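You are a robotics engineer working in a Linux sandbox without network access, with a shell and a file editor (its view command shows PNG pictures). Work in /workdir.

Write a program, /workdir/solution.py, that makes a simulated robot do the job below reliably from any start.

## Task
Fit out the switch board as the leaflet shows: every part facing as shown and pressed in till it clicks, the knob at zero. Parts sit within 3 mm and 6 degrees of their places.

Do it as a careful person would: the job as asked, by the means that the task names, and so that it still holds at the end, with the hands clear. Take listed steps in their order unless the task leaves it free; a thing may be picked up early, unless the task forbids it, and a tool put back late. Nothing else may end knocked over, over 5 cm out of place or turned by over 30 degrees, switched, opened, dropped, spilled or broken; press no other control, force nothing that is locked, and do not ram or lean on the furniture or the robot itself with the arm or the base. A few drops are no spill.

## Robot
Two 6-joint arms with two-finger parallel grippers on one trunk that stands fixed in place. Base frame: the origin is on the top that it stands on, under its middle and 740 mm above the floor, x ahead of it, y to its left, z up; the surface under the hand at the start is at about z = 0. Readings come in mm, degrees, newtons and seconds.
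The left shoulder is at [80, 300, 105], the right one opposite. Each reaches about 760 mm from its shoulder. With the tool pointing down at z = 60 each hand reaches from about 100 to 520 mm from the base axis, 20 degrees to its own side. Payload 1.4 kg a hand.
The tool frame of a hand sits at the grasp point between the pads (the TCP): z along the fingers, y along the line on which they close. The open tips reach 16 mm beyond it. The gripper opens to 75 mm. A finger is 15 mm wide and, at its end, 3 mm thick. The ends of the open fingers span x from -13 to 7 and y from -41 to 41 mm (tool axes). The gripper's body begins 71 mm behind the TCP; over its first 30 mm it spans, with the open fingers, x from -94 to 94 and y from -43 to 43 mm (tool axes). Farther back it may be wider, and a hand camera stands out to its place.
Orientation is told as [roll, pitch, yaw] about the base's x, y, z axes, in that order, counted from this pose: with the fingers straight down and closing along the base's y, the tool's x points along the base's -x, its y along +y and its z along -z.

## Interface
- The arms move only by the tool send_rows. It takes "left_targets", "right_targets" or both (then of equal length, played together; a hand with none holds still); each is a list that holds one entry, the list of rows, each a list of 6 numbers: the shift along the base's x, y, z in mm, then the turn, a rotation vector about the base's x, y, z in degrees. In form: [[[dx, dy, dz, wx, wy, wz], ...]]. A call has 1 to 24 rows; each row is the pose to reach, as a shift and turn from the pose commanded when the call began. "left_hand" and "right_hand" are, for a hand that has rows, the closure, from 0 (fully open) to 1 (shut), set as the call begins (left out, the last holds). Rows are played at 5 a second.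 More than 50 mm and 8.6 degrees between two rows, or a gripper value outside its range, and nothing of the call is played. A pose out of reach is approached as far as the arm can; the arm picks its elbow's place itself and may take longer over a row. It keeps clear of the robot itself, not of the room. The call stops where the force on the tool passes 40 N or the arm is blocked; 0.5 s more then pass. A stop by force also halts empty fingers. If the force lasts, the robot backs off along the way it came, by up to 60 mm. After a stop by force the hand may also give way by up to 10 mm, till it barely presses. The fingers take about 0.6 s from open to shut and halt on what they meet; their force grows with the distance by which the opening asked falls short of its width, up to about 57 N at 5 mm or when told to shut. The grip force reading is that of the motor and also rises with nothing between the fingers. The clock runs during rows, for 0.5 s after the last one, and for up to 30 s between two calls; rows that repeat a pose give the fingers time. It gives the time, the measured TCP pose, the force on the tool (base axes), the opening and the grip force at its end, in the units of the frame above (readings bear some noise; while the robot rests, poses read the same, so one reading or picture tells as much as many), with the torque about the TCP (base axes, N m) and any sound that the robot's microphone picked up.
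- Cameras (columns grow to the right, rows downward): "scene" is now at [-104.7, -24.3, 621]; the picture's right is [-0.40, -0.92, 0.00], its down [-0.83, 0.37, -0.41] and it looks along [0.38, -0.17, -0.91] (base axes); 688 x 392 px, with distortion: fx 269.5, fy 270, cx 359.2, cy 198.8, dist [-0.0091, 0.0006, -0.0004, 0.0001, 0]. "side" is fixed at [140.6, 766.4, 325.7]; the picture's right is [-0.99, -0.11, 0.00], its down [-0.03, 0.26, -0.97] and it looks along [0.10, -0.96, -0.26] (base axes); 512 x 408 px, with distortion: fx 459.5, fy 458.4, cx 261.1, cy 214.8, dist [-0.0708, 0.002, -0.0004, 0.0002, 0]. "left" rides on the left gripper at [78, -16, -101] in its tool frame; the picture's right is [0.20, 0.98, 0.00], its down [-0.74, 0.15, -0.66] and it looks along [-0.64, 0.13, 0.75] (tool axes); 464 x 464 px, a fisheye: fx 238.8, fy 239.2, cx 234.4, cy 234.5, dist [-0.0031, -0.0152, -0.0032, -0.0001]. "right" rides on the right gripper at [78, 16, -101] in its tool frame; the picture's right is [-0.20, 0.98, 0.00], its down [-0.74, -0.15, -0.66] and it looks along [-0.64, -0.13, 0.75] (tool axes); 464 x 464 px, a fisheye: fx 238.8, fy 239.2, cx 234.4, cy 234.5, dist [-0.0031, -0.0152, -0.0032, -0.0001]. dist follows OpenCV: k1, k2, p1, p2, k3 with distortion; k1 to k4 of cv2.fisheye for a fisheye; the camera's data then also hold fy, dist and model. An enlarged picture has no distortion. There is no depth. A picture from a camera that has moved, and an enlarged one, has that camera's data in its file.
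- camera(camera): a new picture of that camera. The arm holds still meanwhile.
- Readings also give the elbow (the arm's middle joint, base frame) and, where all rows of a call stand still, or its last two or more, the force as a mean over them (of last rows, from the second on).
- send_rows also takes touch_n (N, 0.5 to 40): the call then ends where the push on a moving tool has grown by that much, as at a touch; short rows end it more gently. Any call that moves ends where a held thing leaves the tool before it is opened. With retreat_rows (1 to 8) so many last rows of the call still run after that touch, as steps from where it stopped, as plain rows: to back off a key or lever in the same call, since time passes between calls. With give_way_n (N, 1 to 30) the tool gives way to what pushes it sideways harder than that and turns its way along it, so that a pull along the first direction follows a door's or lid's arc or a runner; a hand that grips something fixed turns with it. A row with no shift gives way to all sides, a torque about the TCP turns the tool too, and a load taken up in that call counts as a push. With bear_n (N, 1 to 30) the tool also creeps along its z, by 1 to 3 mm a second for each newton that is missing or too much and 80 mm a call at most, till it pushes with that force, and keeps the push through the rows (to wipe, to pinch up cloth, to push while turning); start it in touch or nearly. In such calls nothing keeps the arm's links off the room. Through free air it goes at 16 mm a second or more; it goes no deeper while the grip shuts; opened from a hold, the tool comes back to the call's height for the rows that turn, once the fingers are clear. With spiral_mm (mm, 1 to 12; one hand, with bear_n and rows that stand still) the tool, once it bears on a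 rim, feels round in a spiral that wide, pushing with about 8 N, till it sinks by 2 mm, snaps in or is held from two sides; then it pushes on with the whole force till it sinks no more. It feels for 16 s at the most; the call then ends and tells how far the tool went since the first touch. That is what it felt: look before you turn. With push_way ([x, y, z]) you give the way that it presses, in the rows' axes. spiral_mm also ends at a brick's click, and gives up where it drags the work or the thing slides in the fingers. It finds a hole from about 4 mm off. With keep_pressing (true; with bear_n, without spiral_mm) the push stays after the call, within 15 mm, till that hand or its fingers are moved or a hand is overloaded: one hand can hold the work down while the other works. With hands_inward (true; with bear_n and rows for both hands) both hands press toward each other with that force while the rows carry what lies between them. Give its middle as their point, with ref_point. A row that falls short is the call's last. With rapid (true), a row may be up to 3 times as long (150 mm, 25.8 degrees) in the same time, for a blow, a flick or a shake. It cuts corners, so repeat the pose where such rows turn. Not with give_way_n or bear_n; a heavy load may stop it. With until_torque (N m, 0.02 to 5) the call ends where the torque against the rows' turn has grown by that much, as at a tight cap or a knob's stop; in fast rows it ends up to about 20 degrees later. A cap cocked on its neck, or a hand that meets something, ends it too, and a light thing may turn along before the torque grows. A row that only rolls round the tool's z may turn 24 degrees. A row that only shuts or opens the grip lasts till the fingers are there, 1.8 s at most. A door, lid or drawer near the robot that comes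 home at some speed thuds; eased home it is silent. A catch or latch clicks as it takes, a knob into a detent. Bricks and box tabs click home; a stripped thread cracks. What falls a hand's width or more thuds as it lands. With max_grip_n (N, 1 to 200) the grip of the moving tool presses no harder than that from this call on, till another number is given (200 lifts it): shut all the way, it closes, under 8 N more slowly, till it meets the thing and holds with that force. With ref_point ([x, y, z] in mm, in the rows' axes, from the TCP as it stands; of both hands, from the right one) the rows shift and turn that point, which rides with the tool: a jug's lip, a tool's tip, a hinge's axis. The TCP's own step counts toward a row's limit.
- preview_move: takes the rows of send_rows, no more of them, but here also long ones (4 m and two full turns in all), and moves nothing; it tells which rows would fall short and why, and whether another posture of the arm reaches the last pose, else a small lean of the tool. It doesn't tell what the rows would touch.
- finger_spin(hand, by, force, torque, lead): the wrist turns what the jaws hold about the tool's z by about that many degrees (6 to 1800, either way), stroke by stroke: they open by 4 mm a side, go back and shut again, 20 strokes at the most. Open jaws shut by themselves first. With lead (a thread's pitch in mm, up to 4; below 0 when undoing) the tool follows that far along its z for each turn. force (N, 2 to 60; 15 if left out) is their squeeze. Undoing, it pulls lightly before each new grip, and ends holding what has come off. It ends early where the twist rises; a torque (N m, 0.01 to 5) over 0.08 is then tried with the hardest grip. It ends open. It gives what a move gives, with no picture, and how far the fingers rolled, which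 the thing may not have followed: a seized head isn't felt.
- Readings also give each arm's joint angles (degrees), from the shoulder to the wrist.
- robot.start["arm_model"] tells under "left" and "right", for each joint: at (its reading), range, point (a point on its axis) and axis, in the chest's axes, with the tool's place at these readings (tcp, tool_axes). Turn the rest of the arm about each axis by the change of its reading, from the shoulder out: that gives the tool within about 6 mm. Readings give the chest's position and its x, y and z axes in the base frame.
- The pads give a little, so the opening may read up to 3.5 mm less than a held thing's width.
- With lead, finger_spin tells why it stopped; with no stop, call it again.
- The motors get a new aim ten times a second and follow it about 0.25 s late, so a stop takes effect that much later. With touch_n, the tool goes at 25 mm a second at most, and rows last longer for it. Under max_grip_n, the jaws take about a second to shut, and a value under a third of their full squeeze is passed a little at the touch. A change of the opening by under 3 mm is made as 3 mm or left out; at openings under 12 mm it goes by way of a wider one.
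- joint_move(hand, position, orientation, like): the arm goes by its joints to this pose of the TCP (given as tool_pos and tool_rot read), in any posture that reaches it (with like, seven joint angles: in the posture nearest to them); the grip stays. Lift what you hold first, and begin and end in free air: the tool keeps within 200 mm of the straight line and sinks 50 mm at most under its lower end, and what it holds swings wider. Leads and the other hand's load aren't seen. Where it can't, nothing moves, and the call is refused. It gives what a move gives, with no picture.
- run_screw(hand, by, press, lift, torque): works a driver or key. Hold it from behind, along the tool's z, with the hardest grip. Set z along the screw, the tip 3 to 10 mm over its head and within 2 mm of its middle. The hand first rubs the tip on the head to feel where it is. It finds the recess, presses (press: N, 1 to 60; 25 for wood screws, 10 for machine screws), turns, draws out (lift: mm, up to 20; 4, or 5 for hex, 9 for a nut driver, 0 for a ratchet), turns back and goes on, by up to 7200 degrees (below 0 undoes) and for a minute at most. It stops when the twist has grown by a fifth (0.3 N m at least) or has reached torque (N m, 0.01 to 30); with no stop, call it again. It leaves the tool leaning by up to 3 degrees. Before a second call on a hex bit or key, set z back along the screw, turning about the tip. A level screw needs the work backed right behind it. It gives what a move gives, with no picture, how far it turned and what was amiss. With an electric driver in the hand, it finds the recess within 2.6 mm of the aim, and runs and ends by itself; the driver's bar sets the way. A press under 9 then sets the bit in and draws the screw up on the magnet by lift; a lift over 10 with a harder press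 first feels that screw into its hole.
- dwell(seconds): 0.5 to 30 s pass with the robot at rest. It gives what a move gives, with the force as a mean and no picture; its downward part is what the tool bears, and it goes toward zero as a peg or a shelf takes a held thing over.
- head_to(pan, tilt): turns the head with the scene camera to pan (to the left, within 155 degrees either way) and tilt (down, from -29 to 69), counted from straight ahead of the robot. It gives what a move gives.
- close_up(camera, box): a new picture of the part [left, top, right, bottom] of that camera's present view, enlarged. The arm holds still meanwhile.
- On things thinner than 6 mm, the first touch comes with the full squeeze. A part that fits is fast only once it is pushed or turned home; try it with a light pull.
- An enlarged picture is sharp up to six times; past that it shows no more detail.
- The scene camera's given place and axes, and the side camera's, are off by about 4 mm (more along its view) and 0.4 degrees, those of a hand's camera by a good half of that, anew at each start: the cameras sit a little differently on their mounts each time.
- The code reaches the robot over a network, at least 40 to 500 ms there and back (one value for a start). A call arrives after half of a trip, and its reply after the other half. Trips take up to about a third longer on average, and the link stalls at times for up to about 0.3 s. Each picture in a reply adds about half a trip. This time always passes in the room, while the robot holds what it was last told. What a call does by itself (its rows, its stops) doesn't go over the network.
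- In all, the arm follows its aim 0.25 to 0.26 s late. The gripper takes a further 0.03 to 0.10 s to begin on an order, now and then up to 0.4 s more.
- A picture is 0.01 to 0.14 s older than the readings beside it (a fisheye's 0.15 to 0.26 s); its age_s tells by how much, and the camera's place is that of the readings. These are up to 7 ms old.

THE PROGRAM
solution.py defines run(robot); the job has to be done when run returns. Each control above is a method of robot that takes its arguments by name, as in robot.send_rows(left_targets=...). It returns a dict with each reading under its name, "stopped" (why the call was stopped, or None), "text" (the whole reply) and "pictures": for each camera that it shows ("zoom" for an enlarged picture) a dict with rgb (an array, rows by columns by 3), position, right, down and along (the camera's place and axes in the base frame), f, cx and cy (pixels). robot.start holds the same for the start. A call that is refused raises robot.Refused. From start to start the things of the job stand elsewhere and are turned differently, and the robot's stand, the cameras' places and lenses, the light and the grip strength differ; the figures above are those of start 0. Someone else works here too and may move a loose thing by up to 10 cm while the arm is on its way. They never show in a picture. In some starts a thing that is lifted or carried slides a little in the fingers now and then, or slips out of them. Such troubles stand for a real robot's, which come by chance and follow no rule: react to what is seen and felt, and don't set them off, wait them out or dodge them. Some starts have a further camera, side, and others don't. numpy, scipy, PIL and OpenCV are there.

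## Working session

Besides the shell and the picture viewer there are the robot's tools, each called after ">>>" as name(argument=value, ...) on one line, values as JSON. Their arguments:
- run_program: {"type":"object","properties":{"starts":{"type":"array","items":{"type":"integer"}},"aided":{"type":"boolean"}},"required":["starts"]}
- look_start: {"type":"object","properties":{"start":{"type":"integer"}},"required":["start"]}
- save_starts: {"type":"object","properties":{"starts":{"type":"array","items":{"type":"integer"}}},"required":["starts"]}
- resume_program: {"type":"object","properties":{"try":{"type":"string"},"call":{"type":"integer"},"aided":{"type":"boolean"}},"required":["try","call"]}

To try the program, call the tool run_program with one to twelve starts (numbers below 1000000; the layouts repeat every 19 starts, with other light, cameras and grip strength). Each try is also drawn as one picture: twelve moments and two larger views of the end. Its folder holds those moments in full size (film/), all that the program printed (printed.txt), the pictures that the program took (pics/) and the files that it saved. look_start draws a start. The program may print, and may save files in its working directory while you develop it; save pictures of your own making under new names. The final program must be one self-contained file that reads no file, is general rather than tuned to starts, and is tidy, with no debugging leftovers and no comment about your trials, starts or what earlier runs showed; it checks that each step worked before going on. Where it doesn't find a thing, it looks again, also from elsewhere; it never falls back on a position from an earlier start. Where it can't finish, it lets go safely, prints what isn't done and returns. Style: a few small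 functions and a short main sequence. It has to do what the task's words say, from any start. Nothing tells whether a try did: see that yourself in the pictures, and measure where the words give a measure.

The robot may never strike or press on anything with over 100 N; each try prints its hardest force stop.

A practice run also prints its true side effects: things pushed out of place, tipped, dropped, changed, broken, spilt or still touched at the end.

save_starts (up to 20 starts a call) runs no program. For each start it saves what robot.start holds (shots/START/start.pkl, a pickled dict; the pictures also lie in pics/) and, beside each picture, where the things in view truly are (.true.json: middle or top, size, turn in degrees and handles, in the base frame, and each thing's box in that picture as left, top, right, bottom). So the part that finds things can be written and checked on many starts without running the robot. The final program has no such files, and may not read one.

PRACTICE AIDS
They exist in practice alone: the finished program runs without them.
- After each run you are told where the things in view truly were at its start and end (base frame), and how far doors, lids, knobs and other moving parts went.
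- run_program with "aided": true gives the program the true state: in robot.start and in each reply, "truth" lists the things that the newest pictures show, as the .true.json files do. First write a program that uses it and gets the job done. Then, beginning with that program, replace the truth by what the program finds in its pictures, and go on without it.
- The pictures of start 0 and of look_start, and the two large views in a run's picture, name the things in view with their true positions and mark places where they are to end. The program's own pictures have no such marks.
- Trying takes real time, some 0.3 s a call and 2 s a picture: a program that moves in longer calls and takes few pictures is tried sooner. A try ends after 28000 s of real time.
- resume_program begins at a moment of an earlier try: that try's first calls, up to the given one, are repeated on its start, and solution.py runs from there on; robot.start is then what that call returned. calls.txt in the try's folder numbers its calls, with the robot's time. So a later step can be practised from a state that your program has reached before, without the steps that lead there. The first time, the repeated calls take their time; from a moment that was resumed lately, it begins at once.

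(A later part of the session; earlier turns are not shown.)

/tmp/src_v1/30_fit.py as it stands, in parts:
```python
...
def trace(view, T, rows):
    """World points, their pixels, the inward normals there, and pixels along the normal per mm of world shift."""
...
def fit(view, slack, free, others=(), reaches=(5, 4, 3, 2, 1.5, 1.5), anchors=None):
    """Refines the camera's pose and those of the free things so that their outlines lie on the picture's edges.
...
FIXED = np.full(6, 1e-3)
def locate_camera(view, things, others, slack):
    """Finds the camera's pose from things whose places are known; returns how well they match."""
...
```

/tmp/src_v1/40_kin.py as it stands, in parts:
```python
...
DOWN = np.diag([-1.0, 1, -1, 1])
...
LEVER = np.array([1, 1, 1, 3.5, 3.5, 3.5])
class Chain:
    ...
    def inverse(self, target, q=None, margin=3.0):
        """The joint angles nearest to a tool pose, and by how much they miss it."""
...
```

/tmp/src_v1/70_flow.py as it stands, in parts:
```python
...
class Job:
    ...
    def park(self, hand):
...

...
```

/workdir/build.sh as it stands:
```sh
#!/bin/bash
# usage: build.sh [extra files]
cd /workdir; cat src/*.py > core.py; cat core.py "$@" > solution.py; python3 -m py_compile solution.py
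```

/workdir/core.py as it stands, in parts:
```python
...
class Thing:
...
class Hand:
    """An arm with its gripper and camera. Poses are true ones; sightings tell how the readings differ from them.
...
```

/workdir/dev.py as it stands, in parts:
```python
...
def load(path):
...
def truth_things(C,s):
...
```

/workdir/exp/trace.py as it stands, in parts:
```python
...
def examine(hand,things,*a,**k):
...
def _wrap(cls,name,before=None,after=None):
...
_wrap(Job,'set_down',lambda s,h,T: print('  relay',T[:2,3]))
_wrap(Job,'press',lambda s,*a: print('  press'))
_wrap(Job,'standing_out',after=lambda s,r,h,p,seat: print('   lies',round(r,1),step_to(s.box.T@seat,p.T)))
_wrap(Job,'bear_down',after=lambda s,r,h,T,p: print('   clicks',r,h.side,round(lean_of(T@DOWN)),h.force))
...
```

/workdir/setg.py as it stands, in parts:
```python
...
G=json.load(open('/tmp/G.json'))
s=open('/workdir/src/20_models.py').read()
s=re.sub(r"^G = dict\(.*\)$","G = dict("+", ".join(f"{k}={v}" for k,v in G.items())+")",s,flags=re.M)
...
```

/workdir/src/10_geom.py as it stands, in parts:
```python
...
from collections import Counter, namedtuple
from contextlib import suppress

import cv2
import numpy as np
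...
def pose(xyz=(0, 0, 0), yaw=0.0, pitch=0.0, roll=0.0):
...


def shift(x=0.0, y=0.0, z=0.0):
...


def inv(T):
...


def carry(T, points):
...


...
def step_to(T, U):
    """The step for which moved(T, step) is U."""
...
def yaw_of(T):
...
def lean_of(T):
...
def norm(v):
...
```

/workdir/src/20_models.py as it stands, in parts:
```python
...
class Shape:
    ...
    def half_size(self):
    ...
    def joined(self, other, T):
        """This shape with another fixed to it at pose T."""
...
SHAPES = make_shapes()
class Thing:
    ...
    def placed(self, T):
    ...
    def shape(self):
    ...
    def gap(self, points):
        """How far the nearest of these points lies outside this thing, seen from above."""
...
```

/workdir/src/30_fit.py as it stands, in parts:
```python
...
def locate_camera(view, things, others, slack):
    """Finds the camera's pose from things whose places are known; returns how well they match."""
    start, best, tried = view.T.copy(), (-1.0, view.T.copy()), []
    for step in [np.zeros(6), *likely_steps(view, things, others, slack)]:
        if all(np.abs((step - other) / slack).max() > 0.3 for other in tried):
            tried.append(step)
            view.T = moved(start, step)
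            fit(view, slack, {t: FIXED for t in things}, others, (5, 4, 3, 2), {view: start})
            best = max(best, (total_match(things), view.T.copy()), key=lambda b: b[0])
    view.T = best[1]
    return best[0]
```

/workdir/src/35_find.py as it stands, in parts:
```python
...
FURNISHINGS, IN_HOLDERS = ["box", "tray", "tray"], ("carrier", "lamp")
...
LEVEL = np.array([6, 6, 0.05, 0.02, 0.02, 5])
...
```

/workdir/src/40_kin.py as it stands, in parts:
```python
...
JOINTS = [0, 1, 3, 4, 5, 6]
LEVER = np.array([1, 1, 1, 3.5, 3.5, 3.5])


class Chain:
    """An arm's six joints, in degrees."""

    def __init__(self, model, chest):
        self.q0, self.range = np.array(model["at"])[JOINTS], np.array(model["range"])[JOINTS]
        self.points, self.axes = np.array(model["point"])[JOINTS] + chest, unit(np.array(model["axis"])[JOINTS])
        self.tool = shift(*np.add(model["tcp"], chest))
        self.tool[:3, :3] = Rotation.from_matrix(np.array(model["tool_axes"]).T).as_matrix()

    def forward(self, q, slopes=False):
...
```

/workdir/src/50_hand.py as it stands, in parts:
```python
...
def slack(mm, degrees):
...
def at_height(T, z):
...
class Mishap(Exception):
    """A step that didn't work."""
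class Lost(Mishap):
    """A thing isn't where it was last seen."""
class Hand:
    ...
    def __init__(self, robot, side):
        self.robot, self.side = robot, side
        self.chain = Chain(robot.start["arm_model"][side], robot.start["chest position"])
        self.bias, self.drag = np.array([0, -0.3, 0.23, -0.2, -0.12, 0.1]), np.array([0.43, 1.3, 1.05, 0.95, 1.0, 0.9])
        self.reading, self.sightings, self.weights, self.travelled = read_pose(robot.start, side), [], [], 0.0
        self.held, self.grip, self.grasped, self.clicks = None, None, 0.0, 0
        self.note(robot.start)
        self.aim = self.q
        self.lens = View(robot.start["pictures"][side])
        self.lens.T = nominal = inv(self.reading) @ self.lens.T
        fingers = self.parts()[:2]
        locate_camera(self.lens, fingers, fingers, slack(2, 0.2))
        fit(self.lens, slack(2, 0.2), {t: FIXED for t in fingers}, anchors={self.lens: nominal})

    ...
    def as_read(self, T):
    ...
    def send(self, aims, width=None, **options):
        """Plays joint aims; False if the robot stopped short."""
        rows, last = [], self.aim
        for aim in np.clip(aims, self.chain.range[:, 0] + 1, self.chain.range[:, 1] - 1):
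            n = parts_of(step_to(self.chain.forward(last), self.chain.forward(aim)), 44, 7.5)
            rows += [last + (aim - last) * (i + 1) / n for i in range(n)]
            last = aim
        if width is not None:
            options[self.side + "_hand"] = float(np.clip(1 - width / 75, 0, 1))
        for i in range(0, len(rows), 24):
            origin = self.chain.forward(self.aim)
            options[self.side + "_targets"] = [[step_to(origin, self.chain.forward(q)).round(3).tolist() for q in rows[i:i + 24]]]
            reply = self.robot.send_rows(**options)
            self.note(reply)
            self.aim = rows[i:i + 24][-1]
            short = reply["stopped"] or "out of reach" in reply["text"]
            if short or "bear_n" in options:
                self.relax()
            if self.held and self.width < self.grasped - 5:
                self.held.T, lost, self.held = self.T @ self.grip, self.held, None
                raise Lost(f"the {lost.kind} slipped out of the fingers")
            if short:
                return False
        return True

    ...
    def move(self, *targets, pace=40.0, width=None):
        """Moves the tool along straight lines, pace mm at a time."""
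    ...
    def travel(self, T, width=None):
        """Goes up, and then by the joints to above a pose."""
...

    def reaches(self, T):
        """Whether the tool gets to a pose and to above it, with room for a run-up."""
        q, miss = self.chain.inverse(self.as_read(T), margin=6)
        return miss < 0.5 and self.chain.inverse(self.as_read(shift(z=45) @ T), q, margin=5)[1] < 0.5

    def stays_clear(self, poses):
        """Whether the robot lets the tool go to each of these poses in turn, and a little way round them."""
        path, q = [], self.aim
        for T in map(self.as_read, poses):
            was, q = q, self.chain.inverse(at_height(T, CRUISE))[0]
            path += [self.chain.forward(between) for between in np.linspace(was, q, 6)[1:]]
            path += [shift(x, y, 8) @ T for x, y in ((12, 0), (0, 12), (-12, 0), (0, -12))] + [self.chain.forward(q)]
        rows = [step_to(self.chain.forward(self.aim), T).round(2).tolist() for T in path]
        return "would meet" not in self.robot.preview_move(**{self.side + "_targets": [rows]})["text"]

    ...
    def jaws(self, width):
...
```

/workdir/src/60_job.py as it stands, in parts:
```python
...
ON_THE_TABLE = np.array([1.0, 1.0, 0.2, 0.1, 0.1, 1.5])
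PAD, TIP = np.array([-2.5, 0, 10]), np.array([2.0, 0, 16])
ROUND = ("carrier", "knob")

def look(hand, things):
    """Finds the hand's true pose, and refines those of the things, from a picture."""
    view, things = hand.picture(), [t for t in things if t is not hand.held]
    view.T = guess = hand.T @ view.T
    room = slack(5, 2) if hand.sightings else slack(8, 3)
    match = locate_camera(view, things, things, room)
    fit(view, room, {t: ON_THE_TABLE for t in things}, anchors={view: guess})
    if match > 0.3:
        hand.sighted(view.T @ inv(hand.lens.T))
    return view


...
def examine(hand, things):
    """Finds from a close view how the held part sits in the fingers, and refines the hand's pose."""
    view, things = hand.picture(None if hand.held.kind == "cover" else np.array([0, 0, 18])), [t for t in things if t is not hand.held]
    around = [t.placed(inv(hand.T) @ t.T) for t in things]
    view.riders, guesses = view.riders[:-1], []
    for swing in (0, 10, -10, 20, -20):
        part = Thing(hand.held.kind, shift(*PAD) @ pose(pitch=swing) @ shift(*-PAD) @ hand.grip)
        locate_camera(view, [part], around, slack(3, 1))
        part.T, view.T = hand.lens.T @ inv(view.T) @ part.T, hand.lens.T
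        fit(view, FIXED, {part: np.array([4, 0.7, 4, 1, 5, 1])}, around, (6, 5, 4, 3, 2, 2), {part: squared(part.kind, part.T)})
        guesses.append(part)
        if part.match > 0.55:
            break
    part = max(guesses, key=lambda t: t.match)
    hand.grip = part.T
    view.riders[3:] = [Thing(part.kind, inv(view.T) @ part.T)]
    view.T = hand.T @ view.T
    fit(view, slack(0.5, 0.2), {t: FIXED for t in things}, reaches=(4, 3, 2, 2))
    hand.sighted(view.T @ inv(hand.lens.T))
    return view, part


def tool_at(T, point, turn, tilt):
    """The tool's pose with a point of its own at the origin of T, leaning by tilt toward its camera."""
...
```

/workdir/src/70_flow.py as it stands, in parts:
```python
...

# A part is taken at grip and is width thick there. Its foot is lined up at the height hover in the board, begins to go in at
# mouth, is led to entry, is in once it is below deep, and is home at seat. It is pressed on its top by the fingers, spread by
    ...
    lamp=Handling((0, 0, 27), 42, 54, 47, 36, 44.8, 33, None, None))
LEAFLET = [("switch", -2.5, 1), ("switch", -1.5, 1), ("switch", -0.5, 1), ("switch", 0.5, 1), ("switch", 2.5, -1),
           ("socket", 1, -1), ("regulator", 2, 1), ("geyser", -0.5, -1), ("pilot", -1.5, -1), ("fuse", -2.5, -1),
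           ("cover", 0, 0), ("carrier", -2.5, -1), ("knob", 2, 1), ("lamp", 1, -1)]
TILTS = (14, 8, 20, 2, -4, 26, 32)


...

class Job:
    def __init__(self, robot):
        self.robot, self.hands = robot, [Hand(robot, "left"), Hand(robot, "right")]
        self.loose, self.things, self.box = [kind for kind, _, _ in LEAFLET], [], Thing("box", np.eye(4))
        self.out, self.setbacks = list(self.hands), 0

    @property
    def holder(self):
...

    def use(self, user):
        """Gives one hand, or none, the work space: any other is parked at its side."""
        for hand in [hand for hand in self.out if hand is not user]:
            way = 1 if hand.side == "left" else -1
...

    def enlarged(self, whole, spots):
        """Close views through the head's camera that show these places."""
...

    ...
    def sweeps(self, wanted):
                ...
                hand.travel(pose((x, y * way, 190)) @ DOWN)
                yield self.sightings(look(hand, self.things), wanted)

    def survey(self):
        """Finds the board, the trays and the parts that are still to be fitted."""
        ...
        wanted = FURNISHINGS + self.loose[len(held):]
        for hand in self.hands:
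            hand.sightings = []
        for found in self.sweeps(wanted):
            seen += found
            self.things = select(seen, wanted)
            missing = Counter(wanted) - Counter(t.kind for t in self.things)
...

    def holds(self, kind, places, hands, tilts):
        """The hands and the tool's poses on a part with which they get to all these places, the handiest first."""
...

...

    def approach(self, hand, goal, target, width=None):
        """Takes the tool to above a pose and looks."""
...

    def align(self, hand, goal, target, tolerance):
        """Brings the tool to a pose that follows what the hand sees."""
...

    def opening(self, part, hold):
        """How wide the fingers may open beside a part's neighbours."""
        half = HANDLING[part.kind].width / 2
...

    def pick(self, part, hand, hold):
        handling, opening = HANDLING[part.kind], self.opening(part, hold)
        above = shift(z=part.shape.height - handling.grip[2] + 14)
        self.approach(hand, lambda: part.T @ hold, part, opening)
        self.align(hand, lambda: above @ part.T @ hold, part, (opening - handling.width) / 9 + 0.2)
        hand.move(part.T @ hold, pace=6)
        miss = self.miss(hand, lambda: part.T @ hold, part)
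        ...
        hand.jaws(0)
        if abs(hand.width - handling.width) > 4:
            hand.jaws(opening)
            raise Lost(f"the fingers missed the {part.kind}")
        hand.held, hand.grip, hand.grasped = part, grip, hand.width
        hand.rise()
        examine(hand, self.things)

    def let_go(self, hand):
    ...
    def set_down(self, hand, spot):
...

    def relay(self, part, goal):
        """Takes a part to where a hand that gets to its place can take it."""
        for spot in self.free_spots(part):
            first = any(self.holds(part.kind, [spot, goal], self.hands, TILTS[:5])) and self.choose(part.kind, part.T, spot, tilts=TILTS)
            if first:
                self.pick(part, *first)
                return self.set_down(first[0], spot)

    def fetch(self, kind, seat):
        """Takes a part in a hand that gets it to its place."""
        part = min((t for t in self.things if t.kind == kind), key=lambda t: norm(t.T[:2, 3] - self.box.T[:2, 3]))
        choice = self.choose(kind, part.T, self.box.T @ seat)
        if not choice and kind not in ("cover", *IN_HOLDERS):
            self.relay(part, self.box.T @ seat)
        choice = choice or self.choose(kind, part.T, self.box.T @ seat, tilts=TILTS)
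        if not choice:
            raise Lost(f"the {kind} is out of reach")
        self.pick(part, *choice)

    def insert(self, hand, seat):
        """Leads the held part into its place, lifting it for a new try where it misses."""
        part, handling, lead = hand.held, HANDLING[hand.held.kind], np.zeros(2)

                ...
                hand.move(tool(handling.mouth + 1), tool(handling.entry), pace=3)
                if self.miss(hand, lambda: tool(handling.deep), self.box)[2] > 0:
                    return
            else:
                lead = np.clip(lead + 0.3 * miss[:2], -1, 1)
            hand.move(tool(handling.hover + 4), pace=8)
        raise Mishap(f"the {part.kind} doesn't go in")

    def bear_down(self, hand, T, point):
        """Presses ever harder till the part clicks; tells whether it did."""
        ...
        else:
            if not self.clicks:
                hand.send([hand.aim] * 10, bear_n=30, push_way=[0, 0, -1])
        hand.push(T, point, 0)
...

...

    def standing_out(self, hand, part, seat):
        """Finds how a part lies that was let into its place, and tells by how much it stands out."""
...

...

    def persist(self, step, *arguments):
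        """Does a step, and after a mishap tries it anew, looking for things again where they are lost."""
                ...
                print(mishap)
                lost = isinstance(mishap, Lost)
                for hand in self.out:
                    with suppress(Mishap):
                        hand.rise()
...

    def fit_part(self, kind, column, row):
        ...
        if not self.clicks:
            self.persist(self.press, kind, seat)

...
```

View /workdir/pics/m1.png

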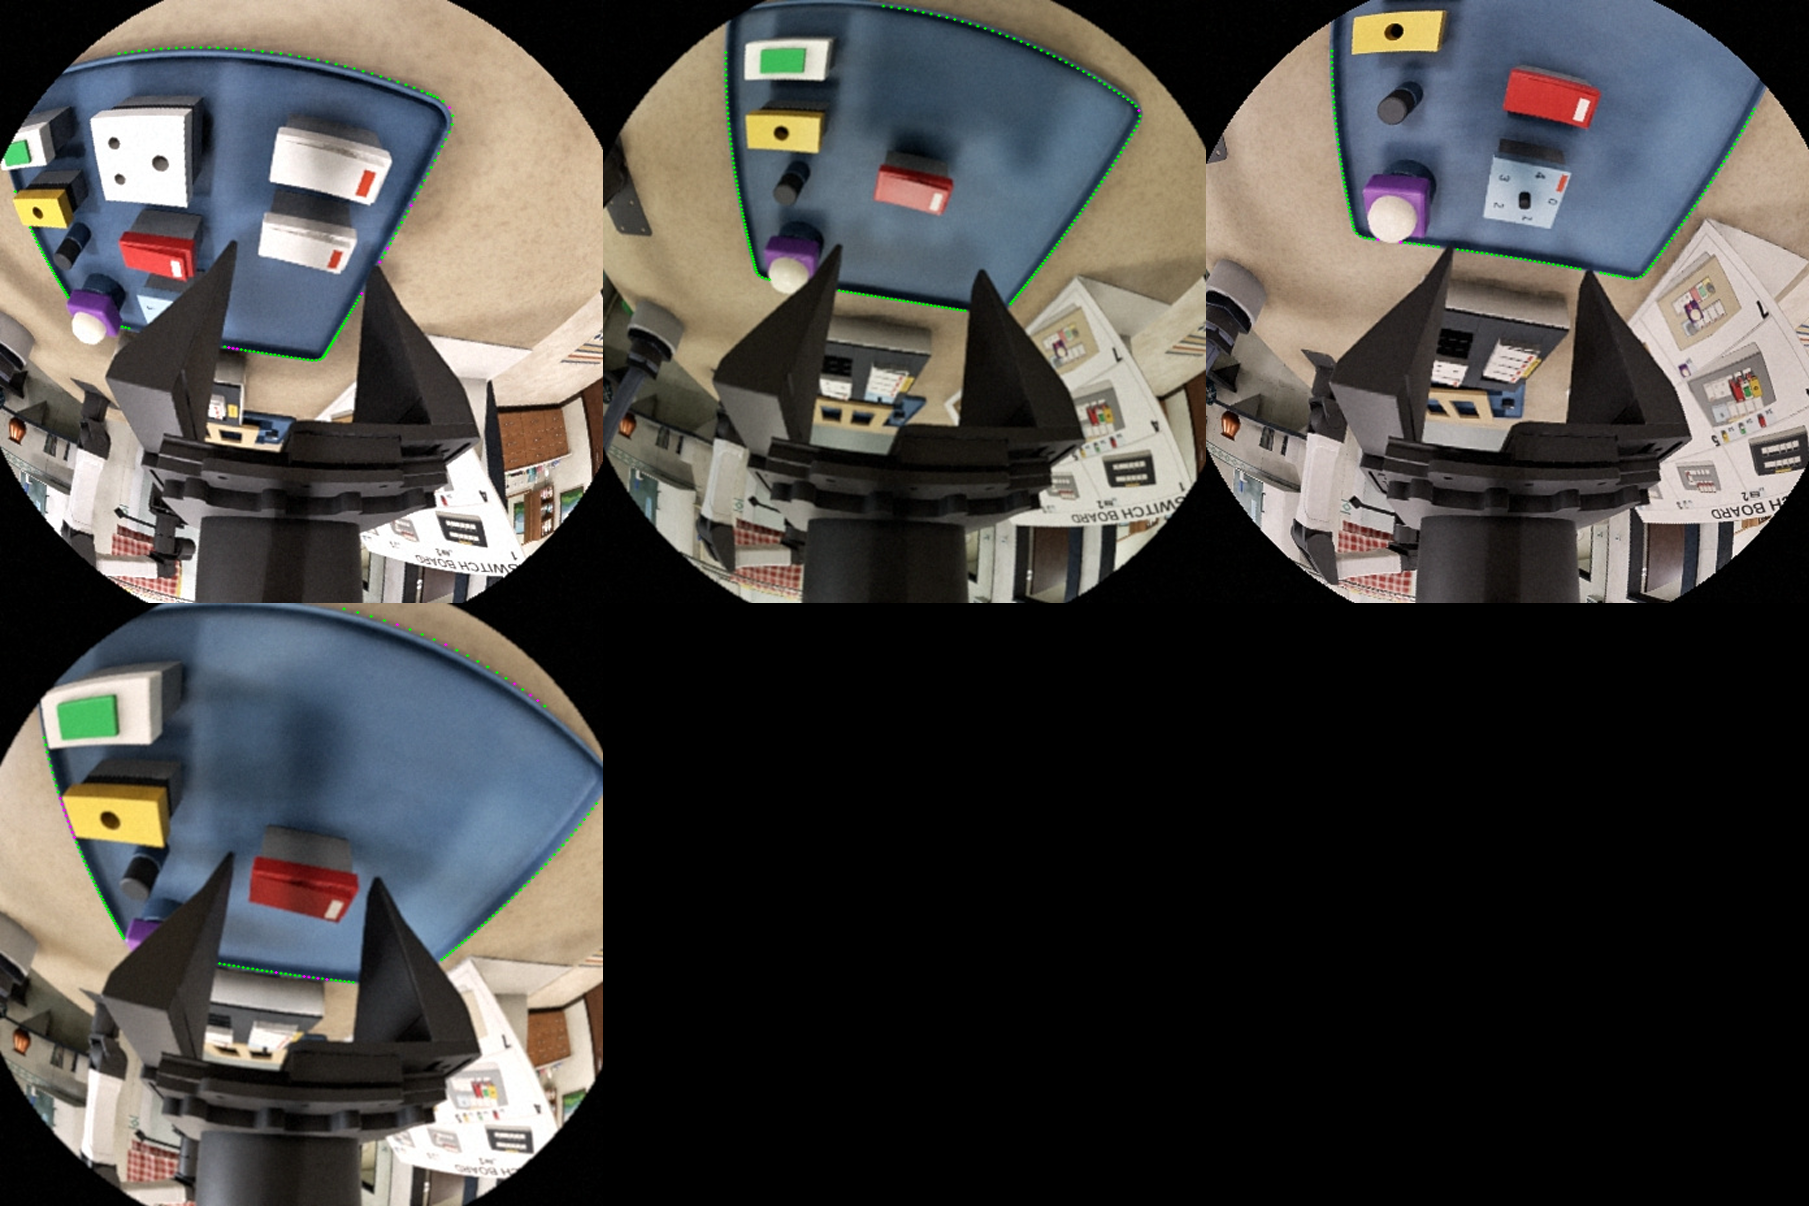

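```bash
cd /workdir; cp -r src /tmp/src_v2; python3 - <<'E'
import re
def edit(p,*pairs):
    s=open(p).read()
    for a,b in pairs:
        if isinstance(a,tuple): a=s[s.index(a[0]):s.index(a[1])]
        assert s.count(a)==1,(p,a,s.count(a)); s=s.replace(a,b)
    open(p,'w').write(s)
s=open('src/20_models.py').read(); s=re.sub(r"tw=[\d.]+, tl=[\d.]+, tr=[\d.]+, tz=[\d.]+, tb=[\d.]+","tw=246, tl=256, tr=11.5, tz=17, tb=2",s); open('src/20_models.py','w').write(s)
edit('src/10_geom.py',("from contextlib import suppress\n","from contextlib import suppress\nfrom itertools import product\n"))
edit('src/40_kin.py',("LEVER = np.array([1, 1, 1, 3.5, 3.5, 3.5])\n","LEVER = np.array([1, 1, 1, 3.5, 3.5, 3.5])\nELBOW, LEAST_BEND = 2, 23.0\n"),
 ('''    """An arm's six joints, in degrees."""''','''    """An arm's six joints, in degrees. The elbow is kept bent, since a stretched arm doesn't follow its aim."""'''),
 ('''        self.points, self.axes =''','''        self.range[ELBOW, 0] = LEAST_BEND
        self.points, self.axes ='''))
edit('src/50_hand.py',
 ("self.held, self.grip, self.grasped, self.clicks = None, None, 0.0, 0","self.held, self.grip, self.grasped, self.clicks, self.parked = None, None, 0.0, 0, False"),
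 ("        rows, last = [], self.aim\n","        rows, last, self.parked = [], self.aim, False\n"),
 (("    def reaches(self, T):","    def stays_clear"),'''    def park(self):
        if not self.parked:
            way = 1 if self.side == "left" else -1
            self.travel(pose((210, 490 * way, 170), 20 * way) @ DOWN)
            self.parked = True

    def reaches(self, T, bend=0):
        """Whether the tool gets to a pose and to above it, with room for a run-up and the elbow bent by that much."""
        q, miss = self.chain.inverse(self.as_read(T), margin=6)
        if miss < 0.5:
            q, miss = self.chain.inverse(self.as_read(shift(z=45) @ T), q, margin=5)
        return miss < 0.5 and q[ELBOW] > bend

'''))
edit('src/30_fit.py',('''    view.T = best[1]
    return best[0]
''','''    view.T = best[1]
    return best[0]


def locate_thing(view, thing, others, slack):
    """Finds a thing near its supposed place, by the step of the camera that would make it match."""
    camera = view.T
    locate_camera(view, [thing], others, slack)
    thing.T, view.T = camera @ inv(view.T) @ thing.T, camera
'''))
edit('src/60_job.py',
 ("def look(hand, things):","def look(hand, things, target=None):"),
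 ('''    fit(view, room, {t: ON_THE_TABLE for t in things}, anchors={view: guess})
''','''    before = [t.T for t in things]
    fit(view, room, {t: ON_THE_TABLE for t in things}, anchors={view: guess})
    for thing, T in zip(things, before):
        thing.T = thing.T if thing.match > 0.35 else T
    if target and target.match < 0.55:
        other = target.placed(target.T)
        rest = [t for t in things if t is not target]
        locate_thing(view, other, rest, np.array([6, 6, 0.1, 0.02, 0.02, 0.02]))
        fit(view, FIXED, {other: LEVEL}, rest)
        if other.match > max(0.5, target.match):
            target.T, target.match = other.T, other.match
'''),
 ('''        locate_camera(view, [part], around, slack(3, 1))
        part.T, view.T = hand.lens.T @ inv(view.T) @ part.T, hand.lens.T
''','''        locate_thing(view, part, around, slack(3, 1))
'''))
edit('src/70_flow.py',
 (("# A part is taken at grip","LEAFLET = "),'''# A part is taken at the height grip. Its foot is lined up at the height hover in the board, begins to go in at mouth, is led to
# entry, is in once it is below deep, and is home at seat. It is pressed on its top by the fingers, spread by that much, or else
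# while they hold it.
Handling = namedtuple("Handling", "grip hover mouth entry deep seat top spread")
MODULE = Handling(28.6, 55, 38, 25, 35.5, 14, 36, 0)
HANDLING = dict(
    switch=MODULE, geyser=MODULE, pilot=MODULE, socket=MODULE._replace(top=33),
    fuse=MODULE._replace(top=33, spread=22), regulator=MODULE._replace(top=33, spread=26),
    cover=Handling(11.2, 61, 47, 41.5, 46, 38, 8, 0),
    carrier=Handling(24, 54, 47, 36, 44.8, 33, None, None),
    knob=Handling(12, 63, 57, 48, 55.2, 47.5, None, None),
    lamp=Handling(27, 54, 47, 36, 44.8, 33, None, None))
'''),
 ("TILTS = (14, 8, 20, 2, -4, 26, 32)\n",'''
# The tool's lean and the least bend of the elbow with which a part may be taken.
EASY = [(14, 40), (8, 40), (20, 40), (2, 40), (-4, 40)]
ANYHOW = EASY + [(26, 40), (32, 40), (-14, 40), (20, 0), (26, 0), (32, 0), (-26, 0)]
'''),
 ('''class Job:
''','''def thickness(kind, hold):
    """How thick a part is between the fingers; the cover is taken by its middle bar."""
    return 21.5 if kind == "cover" else 2 * SHAPES[kind].half_size[round(abs(hold[1, 1]))]


class Job:
'''),
 ("        self.out, self.setbacks = list(self.hands), 0\n","        self.on_board, self.setbacks = False, 0\n"),
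 (("        for hand in [hand for hand in self.out if hand is not user]:","    def enlarged"),'''        for hand in self.hands:
            if hand is not user:
                hand.park()

'''),
 (("    def holds(self, kind, places, hands, tilts):","    def approach"),'''    def holds(self, kind, places, stances, across=False):
        """The hands, and the tool's poses on a part, that get it to all these places; the handiest come first."""
        turns = range(0, 360, 20 if kind in ROUND else 90 if across else 180)
        twist = (0, 45, -45)[self.setbacks % 3]
        hands = sorted(self.hands, key=lambda hand: hand.parked)[::-1 if self.setbacks % 2 else 1]
        for x, (tilt, bend), hand in product((14, -36, 36) if kind == "cover" else (0,), stances, hands):
            holds = [tool_at(shift(x, 0, HANDLING[kind].grip + 0.14 * (abs(tilt) - 14)), PAD, turn, tilt) for turn in turns]
            holds = [hold for hold in holds if all(hand.reaches(T @ hold, bend) for T in places)]
            holds.sort(key=lambda hold: max(abs(hand.chain.inverse(T @ hold)[0][5] - twist) for T in places))
            for hold in holds[::2 if kind in ROUND else 1]:
                self.use(hand)
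                if hand.stays_clear([T @ hold for T in places]):
                    yield hand, hold

    def grasps(self, part, places, stances, across=False):
        """The holds for which the fingers also find room beside the part."""
        return (choice for choice in self.holds(part.kind, [part.T, *places], stances, across) if self.opening(part, choice[1]))

    def opening(self, part, hold):
        """How wide the fingers may open beside a part's neighbours, if at all."""
        half = thickness(part.kind, hold) / 2
        for play in (9, 7, 5, 3.5)[min(self.setbacks // 2, 2):]:
            backs = carry(part.T @ hold, [(x, side * (half + play + 6), 5) for x in (-14, -4, 6) for side in (-1, 1)])
            if all(t.gap(backs) > 2 for t in self.things if t.kind in HANDLING and t is not part):
                return 2 * (half + play)
        return 2 * (half + play) if self.setbacks > 1 else None

    def free_spots(self, part):
        """Places on the bare table in front of the robot, the roomiest first."""
        def room(xy):
            return min(60, norm(xy) - 90, *(t.gap([*xy, 0]) for t in self.things if t is not part))
        spots = [xy for xy in product(range(120, 330, 25), range(-140, 141, 35)) if room(xy) > 35]
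        return [pose((*xy, 0), yaw_of(self.box.T)) for xy in sorted(spots, key=lambda xy: 0.1 * abs(xy[1]) - room(xy))]

    def miss(self, hand, goal, target):
        """Looks, and tells the step from the held part, or else the pads, to where they are to be."""
        look(hand, self.things, target)
        if target and target.match < 0.35:
            raise Lost(f"the {target.kind} isn't where it was")
        if hand.held:
            examine(hand, self.things)
        point = hand.grip if hand.held else shift(*PAD)
        return step_to(hand.T @ point, goal() @ point)

'''),
 (("    def opening(self, part, hold):\n        \"\"\"How wide the fingers may open beside a part's neighbours.\"\"\"","        hand.move(part.T @ hold, pace=6)"),'''    def pick(self, part, hand, hold):
        width, opening = thickness(part.kind, hold), self.opening(part, hold)
        above = shift(z=part.shape.height - HANDLING[part.kind].grip + 14)
        self.approach(hand, lambda: part.T @ hold, part, opening)
        self.align(hand, lambda: above @ part.T @ hold, part, (opening - width) / 9 + 0.2)
'''),
 ("abs(hand.width - handling.width) > 4","abs(hand.width - width) > 4"),
 ("        hand.held, hand.grip, hand.grasped = part, grip, hand.width\n","        hand.held, hand.grip, hand.grasped, self.on_board = part, grip, hand.width, False\n"),
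 ("        look(hand, self.things)\n\n    def relay","        look(hand, self.things, part)\n\n    def relay"),
 (("    def relay(self, part, goal):","    def insert"),'''    def relay(self, part, goal):
        """Takes a part to where a hand that gets to its place can take it."""
        spots = [spot @ pose(yaw=turn) for turn in (0, 50, -50) for spot in self.free_spots(part)[:6]]
        spots = [spot for spot in spots if any(self.holds(part.kind, [spot, goal], EASY))]
        for hand, hold in self.grasps(part, [], ANYHOW, across=True):
            for spot in spots:
                if hand.reaches(spot @ hold, 40) and hand.stays_clear([spot @ hold]):
                    self.pick(part, hand, hold)
                    return self.set_down(hand, spot)

    def fetch(self, part, goal):
        """Takes a part in a hand that gets it to its place."""
        choice = next(self.grasps(part, [goal], EASY), None)
        if not choice and part.kind not in ("cover", *IN_HOLDERS):
            self.relay(part, goal)
        choice = choice or next(self.grasps(part, [goal], ANYHOW), None)
        if not choice:
            raise Lost(f"the {part.kind} is out of reach")
        self.pick(part, *choice)

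'''),
 ('''                if self.miss(hand, lambda: tool(handling.deep), self.box)[2] > 0:
                    return
            else:
                lead = np.clip(lead + 0.3 * miss[:2], -1, 1)
''','''                miss = self.miss(hand, lambda: tool(handling.deep), self.box)
                if miss[2] > -0.2 * attempt:
                    return
            lead = np.clip(lead + 0.3 * miss[:2], -1, 1)
'''),
 (("    def standing_out","    def persist"),'''    def over(self, kind, seat):
        """Takes a hand to above a part's place, unless it is there; returns it, and the tool's turn."""
        hand, hold = next(self.holds(kind, [self.box.T @ seat], ANYHOW), (None, None))
        if not hand:
            raise Lost(f"the place of the {kind} is out of reach")
        if norm(step_to(hand.T, shift(z=40) @ self.box.T @ seat @ hold) * LEVER) > 50:
            self.approach(hand, lambda: self.box.T @ seat @ hold, self.box)
        return hand, shift(*-hold[:3, 3]) @ hold

    def lies_in(self, hand, part, seat):
        """Finds how a part lies that was let go at its place, and tells whether it has sunk in."""
        rest, handling = [t for t in self.things if t is not part], HANDLING[part.kind]
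        view = look(hand, rest)
        guesses = [part.placed(self.box.T @ at_height(seat, z)) for z in np.arange(handling.seat, handling.mouth + 4, 3)]
        for guess in guesses:
            fit(view, FIXED, {guess: np.array([1, 1, 2, 2, 2, 2])}, rest)
        best = max(guesses, key=lambda t: t.match)
        if best.match < 0.35:
            self.on_board = False
            raise Lost(f"the {part.kind} isn't in its place")
        part.T = best.T
        off = inv(self.box.T @ seat) @ part.T
        return off[2, 3] + np.radians(lean_of(off)) * 0.6 * part.shape.radius < 5.5

    def put_in(self, part, seat):
        if not self.holder:
            self.fetch(part, self.box.T @ seat)
        hand = self.holder
        for each in self.hands:
            each.clicks = 0
        self.insert(hand, seat)
        if HANDLING[part.kind].top is None and not self.bear_down(hand, self.box.T @ shift(z=1.5) @ seat @ inv(hand.grip), hand.grip[:3, 3]):
            raise Mishap(f"the {part.kind} doesn't click")
        self.on_board = True
        self.let_go(hand)
        if not self.clicks and not self.lies_in(hand, part, seat):
            raise Mishap(f"the {part.kind} lies on top of its place")

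    def place(self, kind, seat):
        """Puts a part into its place in the board."""
        parts = [self.holder.held] if self.holder else [t for t in self.things if t.kind == kind]
        part = min(parts, key=lambda t: norm(t.T[:2, 3] - self.box.T[:2, 3]))
        if not (self.on_board and self.lies_in(self.over(kind, seat)[0], part, seat)):
            self.put_in(part, seat)
        self.things.remove(part)
        self.loose.remove(kind)
        self.box.own, self.on_board = self.box.shape.joined(part.shape, seat), False

    def press(self, kind, seat):
        """Presses a part that lies in its place, unless it has clicked."""
        if self.clicks:
            return
        handling, (hand, turned) = HANDLING[kind], self.over(kind, seat)

        def tool(height=0.0):
            return self.box.T @ seat @ shift(z=handling.top + 1.5 + height) @ turned @ shift(*-TIP)
        hand.jaws(handling.spread)
        self.align(hand, lambda: tool(SHAPES[kind].height - handling.top + 8), self.box, 2.5)
        hand.move(tool(-2), pace=4)
        self.bear_down(hand, tool(), TIP)
        hand.move(tool(35), pace=12)
        if not self.clicks:
            raise Mishap(f"the {kind} doesn't click")

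'''),
 ('''                lost = isinstance(mishap, Lost)
                for hand in self.out:
''','''                lost = isinstance(mishap, Lost) and not self.on_board
                for hand in self.hands:
'''),
 ('''        if not self.clicks:
            self.persist(self.press, kind, seat)''','''        self.persist(self.press, kind, seat)'''))
edit('exp/trace.py',
 ("_wrap(Job,'press',lambda s,*a: print('  press'))","_wrap(Job,'press',lambda s,*a: s.clicks or print('  press'))"),
 ("_wrap(Job,'standing_out',after=lambda s,r,h,p,seat: print('   lies',round(r,1),step_to(s.box.T@seat,p.T)))","_wrap(Job,'lies_in',after=lambda s,r,h,p,seat: print('   lies',r,step_to(s.box.T@seat,p.T)))"))
E
./build.sh exp/trace.py; sed -n '/def holds/,/def miss/p' src/70_flow.py | head -5; grep -n "self.out" src/*
```

```text
    def holds(self, kind, places, stances, across=False):
        """The hands, and the tool's poses on a part, that get it to all these places; the handiest come first."""
        turns = range(0, 360, 20 if kind in ROUND else 90 if across else 180)
        twist = (0, 45, -45)[self.setbacks % 3]
        hands = sorted(self.hands, key=lambda hand: hand.parked)[::-1 if self.setbacks % 2 else 1]
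```

```bash
cd /workdir; sed -i 's/0.14 \* (abs(tilt) - 14)/0.14 * (max(tilt, 0) - 14)/' src/70_flow.py; ./build.sh exp/trace.py; cat > /tmp/plan2.py <<'E'
import sys,time; sys.path.insert(0,'/workdir')
from dev import *
import core as C,pickle
np.set_printoptions(precision=0,suppress=True,linewidth=200)
class R: pass
C.Hand.park=lambda s:setattr(s,'parked',True); C.Hand.stays_clear=lambda s,p:True; C.SAG=C.SAG*1.3
def pick(s,p,h,hold):
    h.parked=False; s.h,s.hold,s.p=h,hold,p; t=np.degrees(np.arcsin((hold@C.DOWN)[2,0])); out.append(f'{h.side[0]}{t:.0f}'+('x' if abs(hold[1,1])<.5 and p.kind not in C.ROUND else '')+(f'@{hold[0,3]:.0f}' if p.kind=='cover' else ''))
def set_down(s,h,T): s.p.T=T; out.append(f'>({T[0,3]:.0f},{T[1,3]:.0f},{C.yaw_of(T):.0f})>')
C.Job.pick=pick; C.Job.set_down=set_down
for L in eval(sys.argv[1]):
    r=R(); r.start=pickle.load(open(f'/workdir/shots/{L}/start.pkl','rb')); j=C.Job(r); t0=time.time()
    th=truth_things(C,L); j.box=box=[t for t in th if t.kind=='box'][0]; out=[]
    f=lambda k:[t for t in th if t.kind==k][0].T
    j.things=th+[C.Thing('tray',C.at_height(f('cover')@C.shift(0,20),0)),C.Thing('tray',C.at_height(f('carrier')@C.shift(0,80),0))]
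    for kind,c,rr in C.LEAFLET:
        p=min((t for t in j.things if t.kind==kind),key=lambda t:C.norm(t.T[:2,3]-box.T[:2,3])); out.append(' '+kind[:2]+':')
        try: j.fetch(p,box.T@C.shift(c*C.PITCH,rr*C.ROW,C.HANDLING[kind].seat))
        except C.Mishap as e: out.append('FAIL')
        j.things.remove(p)
    print(L,round(time.time()-t0),''.join(out),flush=True)
E
(python3 /tmp/plan2.py "range(10)" > /tmp/o1 2>&1 & python3 /tmp/plan2.py "range(10,19)" > /tmp/o2 2>&1; wait); cat /tmp/o1 /tmp/o2
```

```text
0 10  sw:l14 sw:l20 sw:l14x>(145,-35,-93)>r14 sw:l14x>(145,-35,-93)>r14 sw:l14x>(145,-35,-93)>r14 so:l20 re:r14 ge:l14 pi:l14 fu:l14 co:r2@17 ca:r14 kn:r14 la:r14
1 3  sw:l14 sw:l14 sw:l14 sw:l14 sw:l14 so:l14 re:l14 ge:l14 pi:l14 fu:l14 co:r14@19 ca:l14 kn:r14 la:l14
2 31  sw:l14 sw:l14 sw:l14 sw:l20 sw:l14>(120,-105,-49)>r14 so:r14 re:r8 ge:r14 pi:r14 fu:r14 co:r14@-41 ca:r14 kn:r32>(120,-105,-49)>r14 la:r14
3 3  sw:l14 sw:l14 sw:l14 sw:l14 sw:l14 so:l14 re:l14 ge:l14 pi:l8 fu:l14 co:r14@19 ca:l14 kn:r14 la:l14
4 3  sw:l14 sw:l14 sw:l14 sw:l14 sw:l14 so:l14 re:l14 ge:l14 pi:l2 fu:l14 co:r14@19 ca:l14 kn:r14 la:l14
5 9  sw:l14 sw:l20 sw:l14x>(145,-35,-91)>r14 sw:l14x>(145,-35,-91)>r14 sw:l14x>(145,-35,-91)>r14 so:l20 re:r14 ge:l14 pi:l14 fu:l14 co:r14@19 ca:r14 kn:r14 la:r14
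6 14  sw:l20 sw:l14x>(170,0,-89)>r14 sw:l14x>(170,0,-89)>r14 sw:l14x>(170,0,-89)>r14 sw:l14x>(170,0,-89)>r14 so:l14x>(170,0,-89)>r14 re:r20 ge:l20 pi:l14 fu:l14 co:r2@17 ca:l14 kn:r14 la:r14
7 3  sw:l14 sw:l14 sw:l14 sw:l14 sw:l14 so:l14 re:l14 ge:l14 pi:l14 fu:l14 co:r14@19 ca:l14 kn:r14 la:l14
8 3  sw:l14 sw:l14 sw:l14 sw:l14 sw:l14 so:l14 re:l20 ge:l14 pi:l8 fu:l14 co:r14@19 ca:l14 kn:r14 la:l14
9 3  sw:l14 sw:l14 sw:l14 sw:l14 sw:l14 so:l14 re:l14 ge:l14 pi:l8 fu:l14 co:r14@19 ca:l14 kn:r14 la:l14
10 10  sw:r14 sw:r14 sw:l14x>(120,-105,-92)>r14 sw:l14x>(120,-105,-92)>r14 sw:l14x>(120,-105,-92)>r14 so:l14x>(120,-105,-92)>r14 re:r14 ge:r14 pi:r20 fu:r14 co:r8@10 ca:r14 kn:r14 la:r14
11 3  sw:l14 sw:l14 sw:l14 sw:l14 sw:l14 so:l14 re:l14 ge:l14 pi:l14 fu:l14 co:r14@19 ca:l14 kn:r14 la:l14
12 9  sw:l14 sw:l14 sw:l20 sw:l14x>(170,0,-103)>r14 sw:l14 so:l14 re:l14x>(170,0,-103)>r14 ge:l14 pi:l14 fu:l14 co:r14@19 ca:l14 kn:r14 la:l14
13 10  sw:l14 sw:l20 sw:l14x>(170,0,-90)>r14 sw:l14x>(170,0,-90)>r14 sw:l14x>(170,0,-90)>r14 so:l20 re:r20 ge:l14 pi:l14 fu:l14 co:r-4@16 ca:l14 kn:r14 la:r14
14 6  sw:l14 sw:l14 sw:l14 sw:l20 sw:l14 so:l14 re:l14x>(170,0,-94)>r14 ge:l14 pi:l14 fu:l14 co:r14@19 ca:l14 kn:r14 la:l14
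15 3  sw:l14 sw:l14 sw:l14 sw:l14 sw:l14 so:l14 re:l14 ge:l14 pi:l8 fu:l14 co:r14@19 ca:l14 kn:r14 la:l14
16 6  sw:l14 sw:l14 sw:l14 sw:l20 sw:l20 so:l14 re:l14x>(170,0,-91)>r14 ge:l14 pi:l14 fu:l14 co:r14@19 ca:l14 kn:r14 la:r14
17 13  sw:l20 sw:l14x>(170,0,-90)>r14 sw:l14x>(170,0,-90)>r14 sw:l14x>(170,0,-90)>r14 sw:l14x>(170,0,-90)>r14 so:l14x>(170,0,-90)>r14 re:r20 ge:l20 pi:l14 fu:l14 co:r14@19 ca:l14 kn:r14 la:r14
18 11  sw:l14 sw:l14 sw:l20 sw:l14x>(170,0,-84)>r14 sw:l14x>(170,0,-84)>r14 so:l14 re:l14x>(170,0,-84)>r14 ge:l14 pi:l14 fu:l14 co:r2@17 ca:l14 kn:r14 la:r14
```

```bash
cd /workdir && ls && wc -l src/*.py exp/trace.py && cat build.sh summ.sh
```

```text
__pycache__
ba.py
ba2.py
build.sh
core.py
dev.py
exp
mont.py
pics
runs
setg.py
shots
show.py
solution.py
src
start0
summ.sh
sv.py
   66 src/10_geom.py
  169 src/20_models.py
  192 src/30_fit.py
  112 src/35_find.py
   45 src/40_kin.py
  211 src/50_hand.py
   63 src/60_job.py
  359 src/70_flow.py
   54 exp/trace.py
 1271 total
#!/bin/bash
# usage: build.sh [extra files]
cd /workdir; cat src/*.py > core.py; cat core.py "$@" > solution.py; python3 -m py_compile solution.py
#!/bin/bash
for d in runs/$1_start*; do echo "== ${d#runs/}: $(grep -E 'MISHAP|>>|clicks 0|NOT CLEAR|Not done|All parts|END|Error|relax' $d/printed.txt | grep -v 'heard: snap' | cut -c1-${2:-110} | sed 's/^ *//' | uniq -c | sed 's/^ *//; s/^1 //' | head -${3:-12} | tr '\n' '|')"; done
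```

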